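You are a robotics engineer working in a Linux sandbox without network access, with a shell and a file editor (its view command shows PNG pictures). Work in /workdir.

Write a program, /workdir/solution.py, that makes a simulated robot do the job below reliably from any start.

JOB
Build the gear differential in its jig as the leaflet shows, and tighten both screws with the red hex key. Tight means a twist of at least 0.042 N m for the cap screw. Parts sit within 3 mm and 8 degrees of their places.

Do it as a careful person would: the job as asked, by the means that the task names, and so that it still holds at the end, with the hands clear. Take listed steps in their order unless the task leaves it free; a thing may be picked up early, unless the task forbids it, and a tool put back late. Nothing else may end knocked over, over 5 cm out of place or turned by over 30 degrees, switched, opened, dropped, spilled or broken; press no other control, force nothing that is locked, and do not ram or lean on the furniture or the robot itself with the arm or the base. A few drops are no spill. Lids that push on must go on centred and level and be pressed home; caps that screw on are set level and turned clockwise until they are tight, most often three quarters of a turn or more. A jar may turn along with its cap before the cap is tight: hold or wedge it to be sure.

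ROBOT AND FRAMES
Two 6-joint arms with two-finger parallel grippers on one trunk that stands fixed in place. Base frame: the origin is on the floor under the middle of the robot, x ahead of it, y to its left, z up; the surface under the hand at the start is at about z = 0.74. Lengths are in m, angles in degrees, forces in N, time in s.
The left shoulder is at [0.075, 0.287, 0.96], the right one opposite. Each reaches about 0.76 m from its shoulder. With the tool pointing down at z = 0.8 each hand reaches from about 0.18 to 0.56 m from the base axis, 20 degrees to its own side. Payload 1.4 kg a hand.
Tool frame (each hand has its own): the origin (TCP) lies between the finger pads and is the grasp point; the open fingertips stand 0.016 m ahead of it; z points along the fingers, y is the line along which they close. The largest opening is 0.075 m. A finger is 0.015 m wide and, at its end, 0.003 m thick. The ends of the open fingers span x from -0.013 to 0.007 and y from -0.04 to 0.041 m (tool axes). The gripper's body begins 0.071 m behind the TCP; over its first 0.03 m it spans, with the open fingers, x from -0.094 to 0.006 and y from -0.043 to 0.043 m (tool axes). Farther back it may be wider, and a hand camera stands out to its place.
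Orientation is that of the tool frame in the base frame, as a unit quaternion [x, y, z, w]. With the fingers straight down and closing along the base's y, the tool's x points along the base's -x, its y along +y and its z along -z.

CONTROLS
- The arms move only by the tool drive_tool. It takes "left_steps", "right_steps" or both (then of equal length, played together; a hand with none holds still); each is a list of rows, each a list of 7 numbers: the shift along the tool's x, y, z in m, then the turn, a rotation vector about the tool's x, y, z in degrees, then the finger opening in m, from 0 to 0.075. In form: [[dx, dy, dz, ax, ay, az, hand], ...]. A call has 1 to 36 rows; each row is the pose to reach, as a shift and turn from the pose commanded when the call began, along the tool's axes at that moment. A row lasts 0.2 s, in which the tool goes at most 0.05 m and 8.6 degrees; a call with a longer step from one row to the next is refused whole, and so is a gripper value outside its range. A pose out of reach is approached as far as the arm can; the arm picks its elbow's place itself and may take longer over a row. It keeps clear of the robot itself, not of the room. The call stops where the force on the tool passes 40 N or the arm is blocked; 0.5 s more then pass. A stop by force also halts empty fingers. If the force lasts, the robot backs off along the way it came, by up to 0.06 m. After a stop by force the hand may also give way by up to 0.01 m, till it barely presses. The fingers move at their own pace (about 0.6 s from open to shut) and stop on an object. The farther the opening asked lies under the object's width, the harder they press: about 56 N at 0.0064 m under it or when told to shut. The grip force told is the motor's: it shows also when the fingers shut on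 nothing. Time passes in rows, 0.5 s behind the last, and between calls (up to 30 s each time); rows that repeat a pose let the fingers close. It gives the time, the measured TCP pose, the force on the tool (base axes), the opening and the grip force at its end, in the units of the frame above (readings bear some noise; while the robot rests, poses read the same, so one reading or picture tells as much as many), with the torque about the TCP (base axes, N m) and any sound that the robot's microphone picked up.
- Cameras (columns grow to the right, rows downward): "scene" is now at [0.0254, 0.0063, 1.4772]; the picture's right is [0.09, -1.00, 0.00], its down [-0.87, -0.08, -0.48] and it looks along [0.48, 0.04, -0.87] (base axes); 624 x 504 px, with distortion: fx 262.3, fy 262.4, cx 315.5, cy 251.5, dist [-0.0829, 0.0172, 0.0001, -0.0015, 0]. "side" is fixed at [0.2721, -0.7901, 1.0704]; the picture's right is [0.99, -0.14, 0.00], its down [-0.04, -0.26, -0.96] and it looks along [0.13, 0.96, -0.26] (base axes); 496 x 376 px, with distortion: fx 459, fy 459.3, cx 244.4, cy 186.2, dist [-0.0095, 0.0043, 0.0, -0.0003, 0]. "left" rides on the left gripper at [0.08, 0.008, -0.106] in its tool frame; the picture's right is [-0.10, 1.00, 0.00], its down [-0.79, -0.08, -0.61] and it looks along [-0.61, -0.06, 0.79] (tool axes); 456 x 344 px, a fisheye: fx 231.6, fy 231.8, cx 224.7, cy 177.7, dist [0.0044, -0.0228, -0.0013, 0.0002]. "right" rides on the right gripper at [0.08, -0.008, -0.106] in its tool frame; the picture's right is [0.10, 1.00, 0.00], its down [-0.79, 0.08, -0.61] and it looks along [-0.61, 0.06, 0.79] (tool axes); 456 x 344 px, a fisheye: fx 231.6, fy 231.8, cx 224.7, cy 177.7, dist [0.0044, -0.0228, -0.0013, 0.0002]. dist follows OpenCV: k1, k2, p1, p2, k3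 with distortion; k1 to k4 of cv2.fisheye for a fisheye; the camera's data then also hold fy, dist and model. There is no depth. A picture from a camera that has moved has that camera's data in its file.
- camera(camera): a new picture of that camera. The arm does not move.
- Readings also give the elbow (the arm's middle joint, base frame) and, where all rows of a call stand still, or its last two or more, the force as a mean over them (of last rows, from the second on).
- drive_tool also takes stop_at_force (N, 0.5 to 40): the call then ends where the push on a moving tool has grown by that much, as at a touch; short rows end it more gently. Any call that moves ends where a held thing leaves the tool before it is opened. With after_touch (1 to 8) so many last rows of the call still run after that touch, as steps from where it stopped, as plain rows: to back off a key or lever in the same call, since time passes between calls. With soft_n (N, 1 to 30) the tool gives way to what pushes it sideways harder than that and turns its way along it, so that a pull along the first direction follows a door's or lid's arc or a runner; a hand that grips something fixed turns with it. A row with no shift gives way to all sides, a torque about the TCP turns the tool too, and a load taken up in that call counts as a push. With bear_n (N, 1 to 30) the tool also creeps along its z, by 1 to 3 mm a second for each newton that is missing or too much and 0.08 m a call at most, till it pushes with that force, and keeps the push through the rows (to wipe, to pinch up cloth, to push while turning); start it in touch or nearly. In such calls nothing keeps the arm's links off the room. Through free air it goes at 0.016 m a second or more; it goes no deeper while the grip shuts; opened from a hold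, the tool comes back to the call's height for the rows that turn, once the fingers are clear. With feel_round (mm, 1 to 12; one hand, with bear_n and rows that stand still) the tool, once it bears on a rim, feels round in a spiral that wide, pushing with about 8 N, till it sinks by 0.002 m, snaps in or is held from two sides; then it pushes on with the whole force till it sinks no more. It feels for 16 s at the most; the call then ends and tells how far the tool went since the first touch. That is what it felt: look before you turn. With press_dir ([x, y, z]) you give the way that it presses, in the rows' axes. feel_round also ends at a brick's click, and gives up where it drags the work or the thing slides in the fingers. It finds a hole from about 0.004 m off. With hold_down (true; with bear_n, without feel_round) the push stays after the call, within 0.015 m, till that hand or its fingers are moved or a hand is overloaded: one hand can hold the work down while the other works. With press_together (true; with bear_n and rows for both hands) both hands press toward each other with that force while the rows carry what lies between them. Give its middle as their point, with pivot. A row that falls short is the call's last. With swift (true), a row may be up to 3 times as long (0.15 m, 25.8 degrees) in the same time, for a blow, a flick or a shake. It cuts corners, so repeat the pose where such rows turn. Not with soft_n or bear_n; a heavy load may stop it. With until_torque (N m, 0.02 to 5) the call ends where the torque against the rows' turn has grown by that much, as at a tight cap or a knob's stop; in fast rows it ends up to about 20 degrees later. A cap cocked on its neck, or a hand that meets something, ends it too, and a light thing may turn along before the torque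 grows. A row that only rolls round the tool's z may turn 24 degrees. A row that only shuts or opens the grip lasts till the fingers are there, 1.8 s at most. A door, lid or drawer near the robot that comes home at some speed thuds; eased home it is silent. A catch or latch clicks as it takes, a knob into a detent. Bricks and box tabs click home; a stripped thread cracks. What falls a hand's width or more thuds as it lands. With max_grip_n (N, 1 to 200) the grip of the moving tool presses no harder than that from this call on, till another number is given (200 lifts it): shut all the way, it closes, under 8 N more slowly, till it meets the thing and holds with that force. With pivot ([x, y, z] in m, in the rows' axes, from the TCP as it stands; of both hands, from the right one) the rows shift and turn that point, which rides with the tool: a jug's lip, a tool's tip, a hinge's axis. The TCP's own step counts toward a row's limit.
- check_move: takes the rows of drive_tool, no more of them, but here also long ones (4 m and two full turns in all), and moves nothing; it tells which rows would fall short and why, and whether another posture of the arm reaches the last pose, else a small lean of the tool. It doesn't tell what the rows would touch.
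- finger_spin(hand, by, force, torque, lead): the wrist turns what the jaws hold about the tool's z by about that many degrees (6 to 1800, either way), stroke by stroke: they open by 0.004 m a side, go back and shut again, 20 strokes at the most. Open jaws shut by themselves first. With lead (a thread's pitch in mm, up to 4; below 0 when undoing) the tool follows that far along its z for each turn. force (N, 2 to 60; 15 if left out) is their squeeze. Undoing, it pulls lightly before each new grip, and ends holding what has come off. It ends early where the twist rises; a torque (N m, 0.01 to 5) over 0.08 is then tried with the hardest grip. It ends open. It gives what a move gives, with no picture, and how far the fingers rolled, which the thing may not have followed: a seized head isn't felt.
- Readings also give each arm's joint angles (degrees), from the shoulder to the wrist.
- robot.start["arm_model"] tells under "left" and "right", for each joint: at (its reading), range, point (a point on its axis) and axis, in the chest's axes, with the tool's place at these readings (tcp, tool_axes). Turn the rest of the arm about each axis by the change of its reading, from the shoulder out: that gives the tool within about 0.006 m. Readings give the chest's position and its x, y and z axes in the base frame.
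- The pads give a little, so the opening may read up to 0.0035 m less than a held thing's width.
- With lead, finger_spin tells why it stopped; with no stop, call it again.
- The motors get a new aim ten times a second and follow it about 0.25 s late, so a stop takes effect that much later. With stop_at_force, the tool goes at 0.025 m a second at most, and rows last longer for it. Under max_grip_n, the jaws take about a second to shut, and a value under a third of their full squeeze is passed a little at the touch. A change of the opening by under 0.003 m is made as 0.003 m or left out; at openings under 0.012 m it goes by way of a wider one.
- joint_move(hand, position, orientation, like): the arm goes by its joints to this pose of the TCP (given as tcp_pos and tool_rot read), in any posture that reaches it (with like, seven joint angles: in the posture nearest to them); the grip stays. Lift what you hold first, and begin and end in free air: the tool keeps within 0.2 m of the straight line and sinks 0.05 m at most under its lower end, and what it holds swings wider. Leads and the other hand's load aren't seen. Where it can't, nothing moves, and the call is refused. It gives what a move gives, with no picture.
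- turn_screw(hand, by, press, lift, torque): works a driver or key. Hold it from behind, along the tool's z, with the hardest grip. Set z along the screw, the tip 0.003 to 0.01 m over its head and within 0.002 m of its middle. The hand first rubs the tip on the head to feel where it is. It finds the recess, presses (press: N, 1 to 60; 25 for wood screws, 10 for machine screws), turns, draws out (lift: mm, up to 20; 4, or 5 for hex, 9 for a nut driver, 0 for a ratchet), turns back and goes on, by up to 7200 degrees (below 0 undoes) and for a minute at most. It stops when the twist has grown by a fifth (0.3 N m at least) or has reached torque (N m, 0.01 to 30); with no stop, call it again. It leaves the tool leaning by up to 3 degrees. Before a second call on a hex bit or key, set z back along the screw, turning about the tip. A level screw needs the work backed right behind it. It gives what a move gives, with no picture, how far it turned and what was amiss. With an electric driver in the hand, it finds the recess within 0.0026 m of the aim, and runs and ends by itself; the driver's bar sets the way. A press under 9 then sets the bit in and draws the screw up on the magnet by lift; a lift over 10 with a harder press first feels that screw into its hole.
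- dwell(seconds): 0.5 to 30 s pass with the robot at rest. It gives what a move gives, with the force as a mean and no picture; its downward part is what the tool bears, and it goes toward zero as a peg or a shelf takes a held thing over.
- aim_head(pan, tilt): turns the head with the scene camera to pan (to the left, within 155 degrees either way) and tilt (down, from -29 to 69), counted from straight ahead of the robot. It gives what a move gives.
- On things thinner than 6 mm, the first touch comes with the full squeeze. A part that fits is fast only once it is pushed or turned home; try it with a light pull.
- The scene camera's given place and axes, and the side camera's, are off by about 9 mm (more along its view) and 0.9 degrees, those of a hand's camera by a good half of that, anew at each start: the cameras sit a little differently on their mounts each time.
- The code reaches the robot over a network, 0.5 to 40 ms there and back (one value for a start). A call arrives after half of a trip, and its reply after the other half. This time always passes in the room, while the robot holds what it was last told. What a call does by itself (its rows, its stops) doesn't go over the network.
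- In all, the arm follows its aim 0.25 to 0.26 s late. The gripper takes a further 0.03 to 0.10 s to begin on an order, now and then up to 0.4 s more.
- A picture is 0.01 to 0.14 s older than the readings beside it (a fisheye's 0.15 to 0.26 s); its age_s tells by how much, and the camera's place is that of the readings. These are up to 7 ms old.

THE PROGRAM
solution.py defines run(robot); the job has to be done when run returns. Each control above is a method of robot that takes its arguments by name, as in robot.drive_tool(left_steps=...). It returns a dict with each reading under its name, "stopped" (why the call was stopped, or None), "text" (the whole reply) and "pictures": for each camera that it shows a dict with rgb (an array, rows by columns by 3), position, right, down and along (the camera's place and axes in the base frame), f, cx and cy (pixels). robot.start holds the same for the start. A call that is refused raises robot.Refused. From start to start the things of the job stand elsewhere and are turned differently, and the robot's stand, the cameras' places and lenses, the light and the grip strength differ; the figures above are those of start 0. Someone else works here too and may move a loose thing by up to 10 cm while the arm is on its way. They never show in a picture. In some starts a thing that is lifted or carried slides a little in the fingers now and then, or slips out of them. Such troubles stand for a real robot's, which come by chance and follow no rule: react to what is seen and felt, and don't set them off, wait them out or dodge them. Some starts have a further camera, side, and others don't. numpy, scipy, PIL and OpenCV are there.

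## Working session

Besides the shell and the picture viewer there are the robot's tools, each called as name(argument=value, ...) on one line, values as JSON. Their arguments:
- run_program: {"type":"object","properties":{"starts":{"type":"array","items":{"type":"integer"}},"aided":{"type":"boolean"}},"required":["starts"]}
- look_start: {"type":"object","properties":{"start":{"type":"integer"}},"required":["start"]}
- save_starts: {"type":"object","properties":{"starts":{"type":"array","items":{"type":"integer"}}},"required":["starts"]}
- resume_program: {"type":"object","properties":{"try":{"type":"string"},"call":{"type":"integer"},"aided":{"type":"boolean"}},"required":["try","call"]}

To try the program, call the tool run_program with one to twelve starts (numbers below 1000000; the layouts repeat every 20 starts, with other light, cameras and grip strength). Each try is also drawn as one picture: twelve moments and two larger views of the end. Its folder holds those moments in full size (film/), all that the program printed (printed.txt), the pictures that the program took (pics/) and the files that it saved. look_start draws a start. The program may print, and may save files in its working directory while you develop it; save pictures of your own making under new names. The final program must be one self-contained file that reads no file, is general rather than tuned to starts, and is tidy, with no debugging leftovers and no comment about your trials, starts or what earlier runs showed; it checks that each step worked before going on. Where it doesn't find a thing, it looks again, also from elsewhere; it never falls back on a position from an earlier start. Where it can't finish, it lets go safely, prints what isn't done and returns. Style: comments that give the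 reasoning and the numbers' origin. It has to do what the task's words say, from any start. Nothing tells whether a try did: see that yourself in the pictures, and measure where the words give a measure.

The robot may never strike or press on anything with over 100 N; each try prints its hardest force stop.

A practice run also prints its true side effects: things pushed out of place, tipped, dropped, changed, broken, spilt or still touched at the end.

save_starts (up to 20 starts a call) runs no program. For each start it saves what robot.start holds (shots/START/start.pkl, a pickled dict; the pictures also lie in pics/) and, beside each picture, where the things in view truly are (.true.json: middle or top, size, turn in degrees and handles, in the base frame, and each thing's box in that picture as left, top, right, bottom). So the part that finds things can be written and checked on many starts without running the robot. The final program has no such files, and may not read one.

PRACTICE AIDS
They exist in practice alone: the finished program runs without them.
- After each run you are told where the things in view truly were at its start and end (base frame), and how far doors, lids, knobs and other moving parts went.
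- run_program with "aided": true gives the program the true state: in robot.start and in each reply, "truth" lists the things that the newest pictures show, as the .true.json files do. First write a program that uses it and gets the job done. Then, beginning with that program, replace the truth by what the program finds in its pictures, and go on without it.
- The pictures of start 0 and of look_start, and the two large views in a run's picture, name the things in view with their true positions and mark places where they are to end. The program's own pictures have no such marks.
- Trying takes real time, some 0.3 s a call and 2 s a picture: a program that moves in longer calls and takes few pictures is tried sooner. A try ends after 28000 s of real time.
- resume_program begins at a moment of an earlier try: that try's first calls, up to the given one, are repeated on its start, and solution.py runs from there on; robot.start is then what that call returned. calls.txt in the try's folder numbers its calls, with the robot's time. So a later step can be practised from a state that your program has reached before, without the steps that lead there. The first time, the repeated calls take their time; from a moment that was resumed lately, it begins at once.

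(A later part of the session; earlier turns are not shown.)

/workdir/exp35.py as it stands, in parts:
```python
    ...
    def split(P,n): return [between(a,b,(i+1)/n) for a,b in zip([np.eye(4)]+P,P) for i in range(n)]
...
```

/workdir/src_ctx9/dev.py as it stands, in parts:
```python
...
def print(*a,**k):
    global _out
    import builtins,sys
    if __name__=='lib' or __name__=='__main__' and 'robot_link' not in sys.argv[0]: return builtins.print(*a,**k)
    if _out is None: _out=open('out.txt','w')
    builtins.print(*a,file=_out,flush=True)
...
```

```bash
cd /workdir && cat > ks.py <<'E'
import sys,re
f='runs/%s/out.txt'%sys.argv[1];lo=int(sys.argv[2]) if len(sys.argv)>2 else 0;hi=int(sys.argv[3]) if len(sys.argv)>3 else 999
def num(s): return [float(x) for x in s.split()]
def j(s): return ','.join('%.1f'%x for x in num(s))
n=0;line='';rows=[];on=False
def out():
    global line,rows
    if line and lo<=n<hi: print(line,' '.join('%.1f,%.1f,%.1f%s'%(*a[0],'' if a[2] else '!') for a in rows[:1]+rows[1:][::-2][::-1]),'lag %.1f'%max(a[1] for a in rows) if rows else '',tail)
    line='';rows=[]
for l in open(f):
    on|=l.startswith('plan key')
    if not on: continue
    if l.startswith(('sweep','SKIP','Stopped','plan key','=== ')) or 'trying again' in l or 'observed' in l or 'REFUSED' in l or 'glide off' in l:
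        out()
        if lo<=n<hi: print(re.sub(r' +',' ',l.strip())[:130])
    m=re.match(r' feel +(\S+) +(\S+) head \[(.*?)\] shift \[(.*?)\] hover \[(.*?)\] off \[(.*?)\]',l)
    if m: out();n+=1;tail='';line='%d a%s h%s s%s hv%s OFF %s |'%(n,m[1],j(m[3]),j(m[4])[:-4],j(m[5]),j(m[6]));continue
    if line:
        m=re.match(r'\s+(-?\d+) \[(.*?)\] lag (\S+) ex (\S+) (in)?',l)
        if m: rows.append((num(m[2]),float(m[3]),bool(m[5])))
        if l.startswith('    truth'): tail=' '.join('%s %d/%d/%d'%(a[0][0],round(a[1]*1000)-800,a[2],a[3]) for a in eval(l[10:]))
out()
E
python3 ks.py 037_start102
```

```text
plan key right 3.5 [ -4. 28. 105. 47. 4. 87.] [ -4. 27. 104. 50. 4. 87.] 0.029 lean 5 [ 0. 0. -4.] to [ 421. -287. 758.] tilt 0
observed [ 1.7 0.1 1.2 0.2 -1.4 -0.2] at point [1. 0. 1.2]
observed [-0.6 0.1 -0.6 -0.3 0.4 -1.3] at point [-0.3 0.3 -0.6]
sweep first screw right [314. 134.]
1 a283 h-0.0,-0.0,-1.8 s0.0,1.8 hv1.1,1.5,5.8 OFF -0.7,2.2,-0.5 |   
2 a314 h-0.0,-0.0,-2.3 s0.0,0.0 hv0.9,0.8,3.1 OFF 0.1,0.2,-1.7 | 1.6,-0.3,-2.5 1.8,-0.5,-2.5 2.2,-1.1,-1.8 1.0,-1.6,-1.8 lag 0.2 c 14/54/0 r 76/-45/0
3 a313 h0.0,0.1,-2.4 s0.0,0.0 hv0.9,0.6,2.1 OFF -0.4,0.2,-2.6 | 1.1,-0.1,-2.6 1.5,-0.9,-2.4 1.5,-1.5,-1.6 0.7,-1.6,-1.8 lag 0.2 c 14/-130/0 r 75/-44/0
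4 a313 h-0.1,0.1,-2.9 s0.0,0.0 hv0.8,0.8,3.2 OFF -0.5,-0.3,-2.6 | 1.0,-0.4,-2.5 1.6,-0.8,-2.4 2.3,-1.5,-1.7 0.9,-1.9,-1.8 lag 0.5 c 14/46/0 r 74/-43/0
5 a314 h-0.2,0.0,-3.3 s0.0,0.0 hv0.9,0.6,2.3 OFF -0.5,0.3,-2.3 | 1.2,-0.4,-2.4 1.5,-0.8,-2.5 2.0,-1.7,-1.2 0.9,-2.0,-1.6 lag 0.2 c 13/-141/0 r 76/-45/1
6 a313 h-0.4,0.1,-3.7 s0.0,0.0 hv0.6,0.7,4.5 OFF -0.3,0.0,-2.3 | 1.2,-0.3,-2.5 1.5,-0.7,-2.5 2.0,-1.8,-1.6 1.0,-1.9,-1.8 lag 0.3 c 13/36/0 r 75/-44/1
7 a314 h-0.5,0.1,-4.0 s0.0,0.0 hv1.0,0.7,2.7 OFF -0.3,0.2,-2.5 | 1.1,-0.1,-2.5 1.4,-0.6,-2.4 2.1,-1.5,-1.5 0.9,-2.0,-1.5 lag 0.1 c 12/-146/0 r 77/-45/1
8 a313 h-0.6,0.2,-4.5 s0.0,0.0 hv0.8,0.7,3.9 OFF -0.1,0.2,1.4 |   c 12/-146/0 r 75/135/2
9 a319 h-0.6,0.2,-3.1 s0.0,0.0 hv0.9,0.9,3.5 OFF -0.3,0.1,-0.1 |   c 12/-146/0 r 75/143/2
10 a307 h-0.6,0.2,-3.1 s0.0,0.0 hv0.7,1.1,2.3 OFF 0.1,0.7,0.0 |   c 12/-146/0 r 73/131/2
observed [ 2.2 1.8 -1.1 1.5 -1.8 0.2] at point [ 1.3 1. -1.2]
observed [-0.7 0.2 -0.1 -0. 0.2 -0.3] at point [-0.6 0.2 -0.1]
sweep first screw right [314. 134.]
11 a283 h-0.0,-0.0,-3.9 s0.0,1.8 hv1.3,1.3,6.4 OFF -0.6,1.1,-1.3 |   
12 a313 h-0.0,-0.0,-5.2 s0.0,0.0 hv0.8,0.9,2.8 OFF -0.7,0.9,0.1 |   c 12/-144/0 r 73/138/2
13 a319 h-0.0,-0.0,-5.1 s0.6,0.3 hv0.7,0.9,4.0 OFF 0.5,0.6,0.9 |   c 12/-144/0 r 72/144/2
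14 a307 h-0.0,-0.0,-4.2 s-0.6,-0.3 hv0.7,0.9,4.2 OFF -1.0,0.2,-2.4 | 1.0,-0.8,-2.5 0.5,-0.3,-2.5 1.6,-1.5,-1.4 1.0,-2.5,-1.6 lag 0.5 c 12/38/0 r 73/-44/0
15 a314 h-0.5,-0.0,-4.6 s0.0,0.0 hv0.6,1.1,4.2 OFF -0.1,0.2,-1.6 | 1.2,-0.8,-2.6 0.7,-0.5,-2.7 1.3,-0.8,-1.7 0.4,-1.8,-1.7 lag 0.6 c 12/-145/0 r 73/-45/0
16 a313 h-0.5,0.0,-4.7 s0.0,0.0 hv0.5,1.0,3.0 OFF -0.7,1.0,-0.1 |   c 12/-145/0 r 72/136/1
17 a319 h-0.5,0.0,-4.7 s0.0,0.0 hv0.5,0.8,4.2 OFF -1.0,0.4,-1.3 |   c 12/-145/0 r 73/144/2
18 a307 h-0.5,0.0,-4.7 s0.0,0.0 hv0.8,1.0,4.2 OFF -0.3,-0.1,-2.8 | 1.0,-0.7,-2.5 0.8,-0.3,-2.4 1.4,-1.1,-1.7 0.7,-1.5,-1.4 lag 0.5 c 11/37/0 r 72/-44/0
19 a314 h-0.6,-0.0,-5.2 s0.0,0.0 hv0.7,0.9,3.2 OFF -0.2,0.1,-2.0 | 0.3,-0.2,-2.6 1.1,-0.6,-2.7 1.4,-0.8,-1.6 0.5,-1.5,-1.6 lag 0.5 c 15/-144/5 r 70/-44/0
20 a314 h-0.7,0.0,-5.4 s0.0,0.0 hv0.6,1.1,4.1 OFF -0.6,0.3,-0.1 |   c 11/-93/0 r 73/138/1
21 a320 h-0.7,0.0,-5.4 s0.0,0.0 hv0.9,0.8,2.9 OFF -0.3,0.1,-1.1 |   c 11/-93/0 r 72/145/2
22 a308 h-0.7,0.0,-5.4 s0.0,0.0 hv0.6,0.9,3.9 OFF -0.9,0.9,-1.2 |   c 11/-90/0 r 71/132/2
observed [-0.4 -0.9 0.2 -0.4 0.1 0.1] at point [-0.3 -0.8 0.2]
observed [-0.9 0.4 -0.2 0.1 0.3 -0.2] at point [-0.7 0.4 -0.2]
sweep first screw right [314. 134.]
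23 a283 h-0.0,-0.0,-5.3 s0.0,1.8 hv1.0,1.4,5.4 OFF -0.9,1.7,-1.4 |   
24 a314 h-0.0,-0.0,-6.7 s0.0,0.0 hv0.6,1.0,4.0 OFF -0.8,0.4,0.3 |   c 11/-93/0 r 73/139/1
25 a320 h-0.0,-0.0,-6.4 s0.6,0.3 hv0.8,1.0,4.2 OFF 0.4,0.6,0.9 |   c 11/-93/0 r 71/146/1
26 a308 h-0.0,-0.0,-5.5 s-0.6,-0.3 hv0.7,0.9,2.3 OFF -0.9,0.3,-1.0 |   c 11/-93/0 r 71/134/2
27 a314 h-0.0,-0.0,-5.5 s0.0,0.7 hv0.5,0.8,4.1 OFF -0.5,0.0,-0.7 |   c 11/-93/0 r 70/139/2
28 a320 h-0.0,-0.0,-5.5 s-0.0,-0.7 hv0.6,1.1,2.5 OFF -0.5,-0.0,-0.9 |   c 11/-93/0 r 73/144/1
29 a308 h-0.0,-0.0,-5.5 s-0.6,0.4 hv0.7,0.8,4.0 OFF -0.6,0.4,-1.0 |   c 11/-92/0 r 70/130/1
30 a314 h-0.0,-0.0,-5.5 s0.6,-0.4 hv0.9,0.7,3.1 OFF 0.7,-0.4,0.1 |   c 11/-92/0 r 72/140/1
observed [-0.1 -0.5 0.4 -0.2 0. 0.1] at point [-0.1 -0.4 0.4]
observed [-0.5 0.2 -0.3 0.1 0.3 -0.2] at point [-0.3 0.2 -0.3]
sweep first screw right [314. 134.]
31 a283 h-0.0,-0.0,-5.3 s0.1,1.8 hv1.1,1.1,5.3 OFF 0.1,2.0,-0.0 |   
32 a264 h-0.0,-0.0,-5.4 s0.8,1.2 hv1.0,0.7,2.9 OFF 1.9,1.7,0.1 |   c 11/-92/0 r 73/87/1
33 a300 h-0.0,-0.0,-5.2 s-0.8,-1.2 hv0.7,0.8,4.2 OFF -1.4,-1.4,-0.3 |   c 11/-92/0 r 73/124/1
34 a277 h-0.0,-0.0,-5.2 s-0.6,1.3 hv1.0,0.9,2.8 OFF 0.3,2.4,-2.9 | 1.9,-0.9,-2.7 2.2,-1.3,-1.9 2.8,-0.1,-1.8 lag 0.3 c 11/-92/0 r 68/-44/2
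35 a314 h-0.1,1.1,-5.7 s0.0,0.0 hv0.9,0.8,4.2 OFF 0.5,-0.1,2.2 |   c 11/-92/0 r 70/138/4
36 a320 h-0.1,1.1,-3.5 s0.0,0.0 hv0.6,0.9,3.7 OFF -0.6,0.2,-0.2 |   c 11/-92/0 r 70/144/3
37 a308 h-0.1,1.1,-3.5 s0.0,0.0 hv0.9,0.7,4.0 OFF -0.1,-0.1,0.1 |   c 11/-92/0 r 71/133/3
observed [ 2. 1.8 -1.4 1.4 -1.6 0.1] at point [ 1.2 1.1 -1.5]
observed [ 0.5 -0.1 0.1 -0. -0.2 0.1] at point [ 0.4 -0.1 0.1]
sweep first screw right [183. 124.]
38 a154 h-0.0,-0.0,-5.6 s0.1,1.8 hv1.3,1.2,5.6 OFF 0.8,1.6,0.7 |   
39 a134 h-0.0,-0.0,-4.9 s0.0,0.0 hv0.7,0.9,2.9 OFF 0.5,-0.3,0.3 |   c 11/-92/0 r 71/-48/0
40 a140 h-0.0,-0.0,-4.6 s0.6,0.3 hv1.1,0.7,2.9 OFF 1.6,-0.3,-0.3 |   c 11/-92/0 r 73/-38/1
41 a188 h-0.0,-0.0,-4.6 s-0.6,-0.3 hv0.8,0.8,4.4 OFF 0.6,-0.4,0.0 |   c 11/-92/0 r 71/8/1
42 a134 h-0.0,-0.0,-4.6 s0.0,0.7 hv0.9,0.7,4.1 OFF 0.4,-0.2,-0.3 |   c 11/-92/0 r 70/-47/2
43 a140 h-0.0,-0.0,-4.6 s-0.0,-0.7 hv0.9,0.5,2.7 OFF 0.4,-1.1,-0.4 |   c 11/-92/0 r 72/-39/0
44 a188 h-0.0,-0.0,-4.6 s-0.6,0.4 hv1.1,0.9,3.6 OFF 0.8,0.7,-0.1 |   c 11/-92/0 r 71/8/0
45 a134 h-0.0,-0.0,-4.6 s0.6,-0.4 hv0.8,0.8,2.9 OFF 1.1,-1.3,-0.3 |   c 11/-92/0 r 71/-46/1
observed [ 1. -0.4 -0.1 -0.2 -0.7 0.1] at point [ 0.7 -0.3 -0.1]
observed [-0.7 -0.1 -0.1 -0.1 0.6 0.1] at point [-0.4 -0.1 -0.1]
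sweep first screw right [178. 118.]
46 a148 h-0.0,-0.0,-5.6 s0.1,1.8 hv1.6,0.9,5.7 OFF 1.1,0.9,0.6 |   
47 a128 h-0.0,-0.0,-5.0 s0.8,1.2 hv0.9,0.5,3.1 OFF 1.3,0.3,-0.4 |   c 11/-92/0 r 72/-53/1
48 a165 h-0.0,-0.0,-5.0 s-0.8,-1.2 hv0.7,0.4,2.8 OFF -0.4,-1.6,0.1 |   c 11/-92/0 r 74/-14/1
49 a142 h-0.0,-0.0,-5.0 s-0.6,1.3 hv1.1,0.6,3.9 OFF 0.6,0.7,-0.0 |   c 11/-92/0 r 73/-38/1
50 a119 h-0.0,-0.0,-5.0 s0.6,-1.3 hv0.9,0.6,2.6 OFF 1.3,-1.9,-0.3 |   c 11/-92/0 r 72/-59/1
51 a156 h-0.0,-0.0,-5.0 s-1.4,0.1 hv0.9,0.5,3.7 OFF -0.8,-0.4,0.0 |   c 11/-92/0 r 73/-24/1
52 a133 h-0.0,-0.0,-5.0 s1.4,-0.1 hv0.9,0.9,4.0 OFF 1.5,-0.7,-0.5 |   c 11/-92/0 r 73/-48/1
53 a170 h-0.0,-0.0,-5.0 s0.0,0.0 hv0.8,0.5,2.2 OFF 0.6,-0.2,-0.2 |   c 11/-92/0 r 72/-10/2
observed [-0.2 0.2 -0.8 0.2 0.3 0.1] at point [-0.1 0.1 -0.8]
observed [ 0.3 -0.2 0.1 -0.1 -0.3 0.1] at point [ 0.1 -0.2 0.1]
sweep first screw right [186. 126.]
54 a156 h-0.0,-0.0,-5.6 s0.1,1.8 hv1.3,1.0,4.1 OFF 0.6,1.7,-0.1 |   
55 a155 h-0.0,-0.0,-5.7 s0.0,0.0 hv0.7,0.5,2.9 OFF 0.9,-0.5,-0.0 |   c 11/-92/0 r 74/-25/0
56 a132 h-0.0,-0.0,-5.7 s0.0,0.0 hv0.7,0.9,3.7 OFF -0.1,-0.4,-0.3 |   c 11/-92/0 r 73/-48/0
57 a169 h-0.0,-0.0,-5.7 s0.0,0.0 hv1.2,0.5,3.6 OFF 0.8,-0.3,-0.1 |   c 11/-92/0 r 74/-8/0
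58 a146 h-0.0,-0.0,-5.7 s0.0,0.0 hv1.2,0.6,3.4 OFF 0.8,-0.6,0.1 |   c 11/-92/0 r 74/-32/1
59 a183 h-0.0,-0.0,-5.5 s0.6,0.3 hv0.7,0.9,2.7 OFF 1.5,1.4,0.8 |   c 11/-92/0 r 71/4/1
60 a160 h-0.0,-0.0,-4.8 s-0.6,-0.3 hv0.7,0.7,2.7 OFF -0.5,-1.8,-2.0 | 0.3,-1.7,-2.8 lag 0.4 c 11/-135/0 r 76/-51/1
61 a187 h-0.3,-0.6,-4.7 s0.0,0.0 hv1.2,0.7,2.9 OFF 1.3,-1.1,-3.1 | 0.9,-1.5,-2.2 -1.0,-0.6,-2.3 lag 0.6 c 11/160/0 r 72/-51/1
62 a187 h0.0,-0.9,-5.2 s0.0,0.0 hv1.0,0.7,2.8 OFF 1.2,0.1,-0.8 |   c 11/160/0 r 70/10/1
63 a193 h0.0,-0.9,-5.2 s0.0,0.0 hv0.8,0.9,3.4 OFF 0.8,0.8,-0.9 |   c 11/160/0 r 72/14/1
64 a181 h0.0,-0.9,-5.2 s0.0,0.0 hv0.6,0.6,2.9 OFF 0.4,-0.5,-1.9 | 1.3,-1.7,-2.6 -1.0,-0.6,-2.6 lag 0.5 c 11/104/0 r 73/-51/1
65 a187 h0.2,-1.1,-5.2 s0.0,0.0 hv0.7,1.0,3.7 OFF 0.4,-0.2,-0.7 |   c 11/104/0 r 74/9/0
66 a193 h0.2,-1.1,-5.2 s0.0,0.0 hv0.9,0.8,3.9 OFF 1.1,-0.6,-3.3 | 0.5,-1.1,-2.1 -1.6,0.3,-2.0 lag 0.4 c 11/35/0 r 72/-52/1
67 a186 h0.5,-1.3,-5.7 s0.0,0.0 hv0.9,0.9,2.8 OFF 0.9,0.4,-0.3 |   c 11/35/0 r 73/7/1
68 a192 h0.5,-1.3,-5.7 s0.0,0.0 hv1.0,0.7,2.0 OFF 1.6,0.3,-0.3 |   c 11/35/0 r 73/14/1
69 a180 h0.5,-1.3,-5.7 s0.0,0.0 hv0.9,0.8,3.0 OFF -0.1,-0.4,-2.9 | 0.4,-1.3,-2.1 -1.3,-0.4,-1.9 lag 0.6 c 11/-21/0 r 70/-51/0
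70 a187 h0.4,-1.4,-6.0 s0.0,0.0 hv1.1,0.7,1.7 OFF 0.7,-0.6,-2.5 | 0.5,-1.1,-1.9 -1.0,-0.3,-1.9 lag 0.4 c 10/-87/0 r 71/-52/0
71 a186 h0.7,-1.5,-6.3 s0.0,0.0 hv1.1,0.5,3.1 OFF 1.7,-0.2,-0.4 |   c 10/-87/0 r 70/7/1
72 a192 h0.7,-1.5,-6.3 s0.0,0.0 hv0.9,0.8,4.0 OFF 1.0,0.7,-0.2 |   c 10/-87/0 r 70/13/1
73 a180 h0.7,-1.5,-6.3 s0.0,0.0 hv0.9,0.9,2.8 OFF 0.8,0.6,0.1 |   c 10/-87/0 r 70/4/1
observed [0.1 0. 0.1 0.2 0.2 0.2] at point [ 0.2 -0.1 0.1]
observed [ 0.3 -0.1 -0. 0. -0.3 0.1] at point [ 0.2 -0.1 -0. ]
sweep first screw right [186. 126.]
74 a156 h-0.0,-0.0,-6.3 s0.1,1.8 hv1.6,1.0,5.7 OFF 0.6,1.4,-0.1 |   
75 a186 h-0.0,-0.0,-6.4 s0.0,0.0 hv0.8,0.8,2.8 OFF 1.1,0.3,0.3 |   c 10/-87/0 r 71/6/1
76 a192 h-0.0,-0.0,-6.1 s0.6,0.3 hv0.9,0.9,4.4 OFF 1.1,0.1,-0.9 |   c 10/-87/0 r 73/15/1
77 a180 h-0.0,-0.0,-6.1 s-0.6,-0.3 hv1.1,0.7,3.8 OFF 0.5,0.2,-0.2 |   c 10/-87/0 r 74/4/1
78 a186 h-0.0,-0.0,-6.1 s0.0,0.7 hv0.7,0.7,2.7 OFF 1.5,1.3,-0.1 |   c 10/-87/0 r 69/9/1
79 a192 h-0.0,-0.0,-6.1 s-0.0,-0.7 hv0.8,0.4,4.7 OFF 0.8,-2.0,-2.7 | 0.9,-1.6,-1.9 -1.9,0.1,-1.5 lag 0.9 c 10/-131/0 r 73/-50/2
80 a188 h0.2,-0.8,-6.4 s0.0,0.0 hv1.0,0.6,2.8 OFF 1.3,-1.1,-1.2 |   c 10/-131/0 r 70/8/1
81 a194 h0.2,-0.8,-6.4 s0.0,0.0 hv1.1,0.9,3.5 OFF 1.0,0.1,-0.2 |   c 10/-131/0 r 69/14/1
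82 a182 h0.2,-0.8,-6.4 s0.0,0.0 hv1.2,0.9,3.1 OFF 1.4,0.4,-0.1 |   c 10/-131/0 r 72/5/1
observed [ 0.7 -0.5 -0.2 -0.2 -0.2 0.2] at point [ 0.6 -0.4 -0.3]
observed [-0.8 0. 0.3 0. 0.3 -0. ] at point [-0.6 0. 0.3]
sweep first screw right [181. 121.]
83 a151 h-0.0,-0.0,-6.3 s0.1,1.8 hv1.3,1.1,5.6 OFF 0.3,1.5,-0.3 |   
84 a188 h-0.0,-0.0,-6.6 s0.0,0.0 hv0.9,0.7,2.6 OFF 1.5,0.2,0.5 |   c 10/-131/0 r 71/6/1
85 a134 h-0.0,-0.0,-6.1 s0.6,0.3 hv0.9,0.8,2.8 OFF 1.6,-0.3,-0.6 |   c 10/-131/0 r 72/-45/1
86 a182 h-0.0,-0.0,-6.1 s-0.6,-0.3 hv0.9,0.7,2.5 OFF 0.5,0.4,-0.1 |   c 10/-131/0 r 71/5/1
87 a188 h-0.0,-0.0,-6.1 s0.0,0.7 hv1.1,0.6,3.2 OFF 0.8,0.6,-0.1 |   c 10/-131/0 r 71/11/1
88 a134 h-0.0,-0.0,-6.1 s-0.0,-0.7 hv0.8,1.0,3.6 OFF 0.3,-1.0,-0.4 |   c 10/-131/0 r 70/-46/1
89 a182 h-0.0,-0.0,-6.1 s-0.6,0.4 hv0.9,0.6,3.2 OFF 1.1,0.9,-0.5 |   c 10/-131/0 r 71/3/1
90 a188 h-0.0,-0.0,-6.1 s0.6,-0.4 hv1.0,0.6,2.5 OFF 2.1,-0.4,-0.1 |   c 10/-131/0 r 71/8/2
observed [ 0.6 -0.3 -0.2 -0.1 -0.3 0.1] at point [ 0.4 -0.3 -0.2]
observed [-0.4 0. 0.3 0. 0.1 0. ] at point [-0.4 0. 0.3]
sweep first screw right [181. 121.]
91 a151 h-0.0,-0.0,-6.3 s0.1,1.8 hv1.6,1.0,5.9 OFF 0.7,0.9,-0.0 |   
92 a131 h-0.0,-0.0,-6.3 s0.8,1.2 hv1.1,0.5,3.7 OFF 1.7,0.1,-0.2 |   c 10/-131/0 r 72/-50/0
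93 a168 h-0.0,-0.0,-6.3 s-0.8,-1.2 hv1.0,0.5,4.5 OFF 0.5,-1.6,0.1 |   c 10/-131/0 r 71/-14/1
94 a145 h-0.0,-0.0,-6.2 s-0.6,1.3 hv1.1,0.5,4.1 OFF -0.2,0.1,-0.3 |   c 10/-131/0 r 71/-36/0
95 a122 h-0.0,-0.0,-6.2 s0.6,-1.3 hv0.7,0.6,2.2 OFF 1.1,-1.7,-0.6 |   c 10/-131/0 r 74/-60/0
96 a159 h-0.0,-0.0,-6.2 s-1.4,0.1 hv1.2,0.5,3.3 OFF -0.4,-0.7,-0.2 |   c 10/-131/0 r 72/-19/1
97 a136 h-0.0,-0.0,-6.2 s1.4,-0.1 hv1.0,0.6,4.0 OFF 1.9,-0.8,0.0 |   c 10/-131/0 r 71/-45/0
98 a173 h-0.0,-0.0,-6.2 s0.0,0.0 hv1.1,0.9,4.2 OFF 0.5,-0.1,0.2 |   c 10/-131/0 r 73/-4/1
observed [-1.2 -0.4 1.4 0.4 0.9 -0.1] at point [-0.7 -0.7 1.4]
observed [ 0.8 -0.5 -0.1 -0.2 -0.3 0. ] at point [ 0.7 -0.4 -0.1]
sweep first screw right [328. 268.]
99 a298 h-0.0,-0.0,-6.3 s0.1,1.8 hv1.3,1.2,4.3 OFF 0.3,2.9,1.2 |   
100 a298 h-0.0,-0.0,-5.1 s0.0,0.0 hv0.9,0.7,2.8 OFF -0.8,0.0,-1.3 |   c 10/-131/0 r 70/122/2
101 a274 h-0.0,-0.0,-5.1 s0.0,0.0 hv1.2,0.6,3.8 OFF 1.0,0.7,0.1 |   c 10/-131/0 r 73/95/1
102 a312 h-0.0,-0.0,-5.0 s0.0,0.0 hv0.5,1.0,4.3 OFF -0.7,-0.3,-1.9 | 0.8,-0.1,-2.5 1.1,0.0,-2.5 lag 1.4 c 14/-164/5 r 68/94/1
103 a333 h-0.2,-0.1,-5.0 s0.0,0.0 hv1.0,0.5,2.9 OFF 0.3,-0.1,-0.0 |   c 10/-164/0 r 70/153/0
104 a279 h-0.2,-0.1,-5.0 s0.0,0.0 hv0.8,1.1,4.6 OFF -0.9,0.2,-2.4 | 0.8,0.3,-2.4 lag 1.4 c 10/-164/0 r 70/94/1
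=== CHECKPOINT first screw tight call 1549 t 2477.3 real 4518 cpu 277 MB 316
observed [ 0.1 -0.1 -1.3 -0.3 0.2 -0. ] at point [ 0.2 0.1 -1.3]
observed [-0.2 -0.3 0.3 -0.1 0.2 -0.4] at point [-0.1 -0.3 0.3]
sweep second screw right [308. 128.]
105 a278 h-0.0,-0.0,-1.8 s-0.1,-1.8 hv1.2,1.4,4.8 OFF 0.2,-1.1,0.1 |   
106 a308 h-0.0,-0.0,-1.7 s0.0,0.0 hv1.5,0.2,2.8 OFF 0.5,-0.9,-2.3 | 0.3,-0.4,-2.4 0.5,0.0,-2.3 1.4,0.1,-1.8 1.7,-0.6,-1.6 lag 0.6 c 14/-23/0 r 75/-49/1
107 a309 h0.2,-0.3,-2.1 s0.0,0.0 hv1.2,0.4,3.1 OFF -0.2,-1.0,-2.1 | 0.1,-0.2,-2.5 0.2,-0.2,-2.4 1.2,0.2,-1.8 1.1,-0.5,-1.9 lag 0.5 c 14/154/0 r 76/-49/1
108 a310 h0.1,-0.6,-2.4 s0.0,0.0 hv0.8,1.1,4.1 OFF -0.4,-0.5,-2.3 | 0.2,-0.3,-2.4 0.3,0.2,-2.6 1.1,0.3,-1.6 1.1,-0.1,-1.8 lag 0.7 c 14/-29/0 r 76/-50/1
```

```bash
cd /workdir && python3 ks.py 037_start100 0 62 | cut -c1-190
```

```text
plan key right 3.75 [ 17. 22. 113. 41. -10. -77.] [ 17. 21. 111. 44. -10. -77.] 0.029 lean 10 [ 0. 0. -4.] to [ 387. -208. 758.] t
observed [ 0.7 -0.5 0.6 -0. -0.8 -0.3] at point [ 0.2 -0.5 0.6]
observed [-0.4 0.1 -0.1 0.1 0.2 -0.5] at point [-0.2 0.1 -0.1]
sweep first screw right [493. 314.]
1 a463 h-0.0,-0.0,-1.8 s-0.0,1.8 hv0.7,1.3,5.8 OFF -0.5,2.2,1.4 |   
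2 a493 h-0.0,-0.0,-0.4 s0.0,0.0 hv0.6,0.7,3.9 OFF -0.8,-0.9,-0.8 |   c 15/156/0 r 76/-48/1
3 a470 h-0.0,-0.0,-0.4 s0.0,0.0 hv0.6,0.7,4.0 OFF -0.8,-0.4,-1.5 | 0.8,-1.1,-1.0 0.6,-1.0,-1.4 1.0,-0.7,-1.1 -1.6,1.3,-1.0 lag 0.5 c 14/7/0 r 77/134/1
4 a493 h-0.2,-0.1,-0.4 s0.0,0.0 hv0.5,0.7,2.2 OFF -0.1,-0.0,-1.1 |   c 14/7/0 r 78/-45/0
5 a499 h-0.2,-0.1,-0.4 s0.0,0.0 hv0.5,1.0,2.5 OFF -0.8,-0.4,-0.8 |   c 14/7/0 r 75/-38/1
6 a487 h-0.2,-0.1,-0.4 s0.0,0.0 hv0.3,0.9,4.5 OFF -1.6,-0.5,-0.8 |   c 14/7/0 r 79/-50/1
observed [ 0.2 -0.4 -0.9 -0.2 -0.2 -0.1] at point [ 0.1 -0.3 -0.9]
observed [-1. 0.7 -0.2 0.4 0.5 -0.4] at point [-0.7 0.5 -0.2]
sweep first screw right [493. 314.]
7 a463 h-0.0,-0.0,-2.1 s-0.0,1.8 hv0.9,1.4,3.9 OFF 0.1,3.2,2.7 |   
8 a493 h-0.0,-0.0,0.6 s0.0,0.0 hv0.9,0.6,2.8 OFF -0.8,0.1,-3.9 |   c 14/7/0 r 79/-46/1
observed [-0.7 -1.1 -0. -0.3 0.1 -0.1] at point [-0.6 -0.9 -0. ]
observed [-1. 0.5 -0.1 0.2 0.4 -0.2] at point [-0.7 0.4 -0.1]
sweep first screw right [493. 314.]
9 a463 h-0.0,-0.0,-2.1 s-0.0,1.8 hv1.0,1.0,6.1 OFF -0.7,1.5,-0.1 |   
10 a499 h-0.0,-0.0,-2.2 s0.6,0.3 hv0.4,0.9,3.4 OFF -0.1,0.4,-1.1 |   c 14/4/0 r 77/-38/1
11 a487 h-0.0,-0.0,-2.2 s-0.6,-0.3 hv0.6,0.6,3.9 OFF -0.7,-0.3,-1.3 |   c 14/4/0 r 76/-48/1
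12 a493 h-0.0,-0.0,-2.2 s0.0,0.7 hv0.5,0.8,3.9 OFF -0.3,0.1,-1.3 |   c 14/3/0 r 77/-43/1
13 a499 h-0.0,-0.0,-2.2 s-0.0,-0.7 hv0.4,0.9,2.8 OFF -0.4,-0.7,-0.1 |   c 14/4/0 r 77/-36/1
14 a487 h-0.0,-0.0,-2.2 s-0.6,0.4 hv0.8,0.6,3.5 OFF -1.3,0.4,-1.2 |   c 14/4/0 r 77/-51/1
15 a493 h-0.0,-0.0,-2.2 s0.6,-0.4 hv0.5,0.7,3.2 OFF 0.3,-0.8,-0.3 |   c 14/4/0 r 77/-42/2
16 a443 h-0.0,-0.0,-2.2 s0.8,1.2 hv0.8,0.7,4.2 OFF -0.1,0.9,-2.0 | 1.3,-1.9,-1.6 0.8,-3.0,-1.6 -2.6,-1.3,-1.8 lag 0.5 c 14/-128/0 r 74/136/1
17 a494 h0.2,0.6,-2.3 s0.0,0.0 hv0.8,0.8,3.5 OFF -1.0,-0.3,-2.5 | 1.0,-1.2,-2.4 1.4,-1.5,-2.3 1.2,-2.4,-1.8 -2.3,-0.9,-1.8 lag 0.8 c 14/52/0 r 73/137/0
18 a495 h-0.1,0.5,-2.8 s0.0,0.0 hv0.5,0.9,2.8 OFF -1.0,0.2,-2.2 | 1.4,-1.1,-2.5 1.6,-1.6,-2.4 1.5,-2.6,-1.6 -1.9,-0.8,-1.8 lag 0.8 c 13/-127/0 r 74/137/0
19 a495 h-0.4,0.6,-3.1 s0.0,0.0 hv0.6,0.7,3.8 OFF -0.8,-0.2,-2.4 | 1.3,-1.2,-2.4 1.7,-1.4,-2.6 1.9,-2.4,-1.7 -1.6,-0.8,-1.6 lag 0.8 c 13/54/0 r 73/137/0
20 a495 h-0.6,0.5,-3.5 s0.0,0.0 hv0.8,0.6,4.1 OFF -0.2,-0.8,-2.6 | 1.7,-0.9,-1.8 1.9,-1.3,-2.5 1.9,-2.6,-1.5 -1.5,-0.4,-1.4 lag 0.7 c 13/-125/0 r 73/137/1
21 a495 h-0.7,0.3,-4.0 s0.0,0.0 hv0.5,1.0,3.4 OFF -0.6,0.0,-2.6 | 1.9,-0.6,-1.4 2.2,-0.9,-2.3 2.0,-2.3,-1.3 -1.2,-0.7,-1.3 lag 0.4 c 12/53/0 r 74/136/1
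22 a494 h-0.9,0.3,-4.5 s0.0,0.0 hv0.8,0.8,3.4 OFF 0.1,-0.4,-2.4 | 1.6,-0.9,-2.0 2.1,-1.0,-2.1 2.1,-2.5,-1.5 -1.6,-0.7,-1.5 lag 0.7 c 12/-126/0 r 72/137/0
23 a495 h-0.9,0.2,-4.9 s0.0,0.0 hv0.7,0.6,4.1 OFF -0.7,0.7,-2.3 | 1.8,-0.8,-1.5 2.2,-1.2,-2.1 2.4,-2.3,-1.5 -1.2,-0.6,-1.2 lag 0.7 c 12/56/0 r 73/137/1
24 a495 h-1.1,0.4,-5.2 s0.0,0.0 hv0.5,1.0,2.3 OFF -0.2,1.0,1.1 |   c 12/56/0 r 76/-40/1
25 a501 h-1.1,0.4,-4.1 s0.0,0.0 hv0.5,0.9,3.4 OFF -0.1,-0.4,-0.2 |   c 12/56/0 r 73/-35/2
26 a489 h-1.1,0.4,-4.1 s0.0,0.0 hv0.4,1.0,3.9 OFF -1.1,0.3,0.2 |   c 12/56/0 r 74/-50/1
observed [ 1. 0.3 -0.7 0.4 -0.8 0. ] at point [ 0.6 0.1 -0.6]
observed [-1.2 0.7 -0.1 0.4 0.7 -0.1] at point [-0.8 0.5 -0.1]
sweep first screw right [493. 314.]
27 a463 h-0.0,-0.0,-4.9 s0.0,1.8 hv0.8,1.4,3.7 OFF -0.1,2.4,0.2 |   
28 a495 h-0.0,-0.0,-4.7 s0.0,0.0 hv0.6,0.8,2.9 OFF -0.9,0.3,-2.5 | 1.5,-0.9,-2.3 1.6,-1.1,-2.4 1.5,-2.1,-1.4 -1.6,-0.8,-1.5 lag 0.6 c 11/-125/0 r 75/137/1
29 a495 h-0.3,0.1,-5.1 s0.0,0.0 hv0.7,0.8,4.0 OFF -0.9,-0.1,-2.3 | 1.8,-0.5,-2.5 1.8,-1.1,-2.6 1.8,-2.1,-1.5 -1.7,-0.7,-1.6 lag 0.2 c 11/52/0 r 71/135/1
30 a493 h-0.5,0.1,-5.5 s0.0,0.0 hv0.6,0.8,4.2 OFF -0.9,-0.8,-0.1 |   c 11/52/0 r 75/-44/1
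31 a499 h-0.5,0.1,-5.5 s0.0,0.0 hv0.6,0.9,2.0 OFF -0.6,0.4,-2.3 | 1.7,-0.5,-2.4 2.2,-1.4,-1.5 1.3,-2.4,-1.4 0.3,-2.4,-1.6 lag 0.5 c 11/-134/0 r 72/135/1
32 a492 h-0.7,0.2,-5.8 s0.0,0.0 hv0.5,0.9,2.9 OFF -0.7,-0.7,-2.0 | -0.1,-2.4,-2.2 -1.3,-2.3,-2.1 -3.1,1.0,-1.0 -3.7,6.1,-1.0 lag 0.4 c 11/-135/0 r 68/136/2
33 a494 h-0.9,-0.0,-6.1 s0.0,0.0 hv0.4,1.0,4.6 OFF -1.4,-0.9,-2.0 | -0.0,-3.0,-2.0 -1.9,-2.6,-2.0 -4.5,0.2,-0.8 -6.8,5.1,-0.7! lag 0.7 c 11/-135/0 r 67/137/2
observed [ 2.8 2.5 -1.3 2. -2.2 -0.1] at point [ 1.7 1.5 -1.3]
observed [-0.9 0.6 -0.6 0.3 0.6 -0.1] at point [-0.6 0.4 -0.6]
sweep first screw right [491. 311.]
34 a461 h-0.0,-0.0,-6.3 s0.0,1.8 hv0.9,1.4,5.5 OFF -0.4,2.1,0.7 |   
35 a468 h-0.0,-0.0,-5.6 s0.0,0.0 hv0.5,0.9,2.8 OFF -0.4,0.5,-1.5 | 1.7,-1.3,-3.1 2.2,-1.5,-2.0 2.0,-2.1,-1.7 -1.0,-0.1,-1.7 lag 1.5 c 10/117/0 r 73/138/1
the first screw does not get tight; trying again
observed [ 0.7 -0.3 0.2 0.1 -0. -0.1] at point [ 0.7 -0.3 0.2]
observed [-0.4 -0.1 -0.1 -0.1 0.1 0.1] at point [-0.3 -0.1 -0.1]
sweep first screw right [366. 306.]
36 a336 h-0.0,-0.0,-6.3 s0.0,1.8 hv1.3,1.0,5.8 OFF 0.3,1.2,0.4 |   
37 a316 h-0.0,-0.0,-5.9 s0.0,0.0 hv0.7,0.9,3.2 OFF 0.2,-0.2,0.1 |   c 10/117/0 r 74/133/0
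38 a322 h-0.0,-0.0,-5.8 s0.0,0.0 hv0.6,0.9,4.8 OFF -0.9,-0.5,0.0 |   c 10/117/0 r 72/141/1
39 a370 h-0.0,-0.0,-5.8 s0.0,0.0 hv0.8,0.6,2.9 OFF 0.7,0.5,1.7 |   c 10/117/0 r 73/-167/3
40 a316 h-0.0,-0.0,-4.1 s0.0,0.0 hv0.4,0.7,4.7 OFF -1.3,-0.6,-0.3 |   c 10/117/0 r 73/135/3
41 a322 h-0.0,-0.0,-4.1 s0.6,0.3 hv0.8,0.7,3.5 OFF 1.2,-0.2,-0.2 |   c 10/117/0 r 71/142/3
42 a370 h-0.0,-0.0,-4.1 s-0.6,-0.3 hv0.7,0.7,2.4 OFF -0.7,-0.5,-0.3 |   c 10/117/0 r 73/-172/2
43 a316 h-0.0,-0.0,-4.1 s0.0,0.7 hv0.7,0.5,3.5 OFF 0.0,-0.4,-0.4 |   c 10/117/0 r 73/134/3
observed [ 3.6 -1.3 -1.3 -0.8 -2.4 -0. ] at point [ 2.4 -0.8 -1.4]
observed [-0.3 -0.1 0.2 -0. 0.1 0.1] at point [-0.2 -0. 0.2]
sweep first screw right [354. 293.]
44 a324 h-0.0,-0.0,-6.3 s0.0,1.8 hv1.2,1.1,4.9 OFF 0.0,1.7,0.5 |   
45 a322 h-0.0,-0.0,-5.8 s-0.0,-0.7 hv0.7,0.8,2.8 OFF 0.4,-1.6,-1.9 | -0.8,0.9,-1.3 lag 1.9 c 10/101/0 r 70/122/1
46 a359 h0.1,-0.7,-5.6 s0.0,0.0 hv1.0,0.8,4.3 OFF 0.0,0.0,0.2 |   c 10/101/0 r 73/180/1
47 a305 h0.1,-0.7,-5.4 s0.0,0.0 hv0.9,0.6,2.9 OFF -0.4,-1.1,-2.4 | -0.2,0.9,-1.3 lag 1.5 c 10/101/0 r 75/120/1
=== CHECKPOINT first screw tight call 1122 t 1917.6 real 3851 cpu 292 MB 416
observed [ 0.1 -0. -0. 0.1 -0.2 0.1] at point [ 0. -0.1 -0. ]
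observed [-0.1 0.1 -0.4 0. 0.1 -0.1] at point [-0. 0. -0.4]
sweep second screw right [489. 308.]
48 a459 h-0.0,-0.0,-1.8 s-0.0,-1.8 hv0.7,1.5,4.5 OFF -0.7,-0.8,0.1 |   
49 a489 h-0.0,-0.0,-1.7 s0.0,0.0 hv0.5,1.1,4.4 OFF -1.6,-0.5,0.1 |   c 15/-167/0 r 77/-48/2
50 a466 h-0.0,-0.0,-1.6 s0.0,0.0 hv0.8,0.9,2.8 OFF -0.3,1.4,-2.1 | 2.1,-0.9,-2.4 2.4,-1.2,-2.6 2.4,-2.7,-1.7 -0.9,-0.7,-1.5 lag 0.4 c 14/33/0 r 75/131/0
51 a489 h-0.1,0.4,-1.8 s0.0,0.0 hv0.9,0.9,3.1 OFF -0.4,-0.3,-2.4 | 1.5,-1.1,-2.4 2.0,-1.4,-2.6 2.2,-1.7,-1.3 -0.7,-0.8,-1.7 lag 0.6 c 14/-148/0 r 75/132/0
52 a489 h-0.2,0.3,-2.2 s0.0,0.0 hv0.4,0.8,2.7 OFF -2.8,-1.3,-5.3 |   c 14/-148/0 r 71/-47/3
observed [ 2.4 2. -1.2 1.6 -1.9 0.1] at point [ 1.4 1.1 -1.3]
observed [ 1. -0.3 -1. -0.2 -0.6 0.1] at point [ 0.7 -0.2 -1. ]
sweep second screw right [358. 298.]
53 a328 h-0.0,-0.0,-2.5 s-0.0,-1.8 hv1.3,1.2,5.3 OFF 0.1,-1.9,0.6 |   
54 a315 h-0.0,-0.0,-1.8 s0.0,0.0 hv0.7,0.6,3.4 OFF 0.1,0.0,1.0 |   c 14/-148/0 r 74/139/0
55 a363 h-0.0,-0.0,-0.9 s0.0,0.0 hv1.1,0.7,2.4 OFF 0.9,0.1,0.0 |   c 14/-148/0 r 76/-176/1
56 a309 h-0.0,-0.0,-0.9 s0.0,0.0 hv0.9,0.8,3.2 OFF -1.5,-1.8,-5.2 |   c 14/-148/0 r 72/130/3
observed [ 4.5 -2.9 -2.3 -1.8 -2.9 -0.1] at point [ 3. -1.9 -2.4]
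observed [-0. -0.2 -0.3 -0.1 0. 0. ] at point [-0. -0.2 -0.4]
sweep second screw right [344. 283.]
57 a314 h-0.0,-0.0,-2.5 s-0.0,-1.8 hv1.4,0.9,5.5 OFF 0.3,-2.3,-0.5 |   
58 a315 h-0.0,-0.0,-2.9 s0.6,0.3 hv0.9,0.7,3.1 OFF 1.0,0.2,1.3 |   c 14/-148/0 r 73/136/1
59 a303 h-0.0,-0.0,-1.6 s-0.6,-0.3 hv0.6,0.7,3.7 OFF -0.8,-2.0,-2.5 | -0.3,-1.0,-2.1 lag 0.5 c 14/-171/0 r 74/106/0
60 a344 h-0.4,-0.7,-1.7 s0.0,0.0 hv0.8,0.7,2.9 OFF 1.2,0.3,-0.1 |   c 14/-171/0 r 76/166/1
61 a350 h-0.4,-0.7,-1.7 s0.0,0.0 hv0.8,0.9,4.3 OFF 0.4,-0.3,0.1 |   c 14/-171/0 r 77/175/1
```

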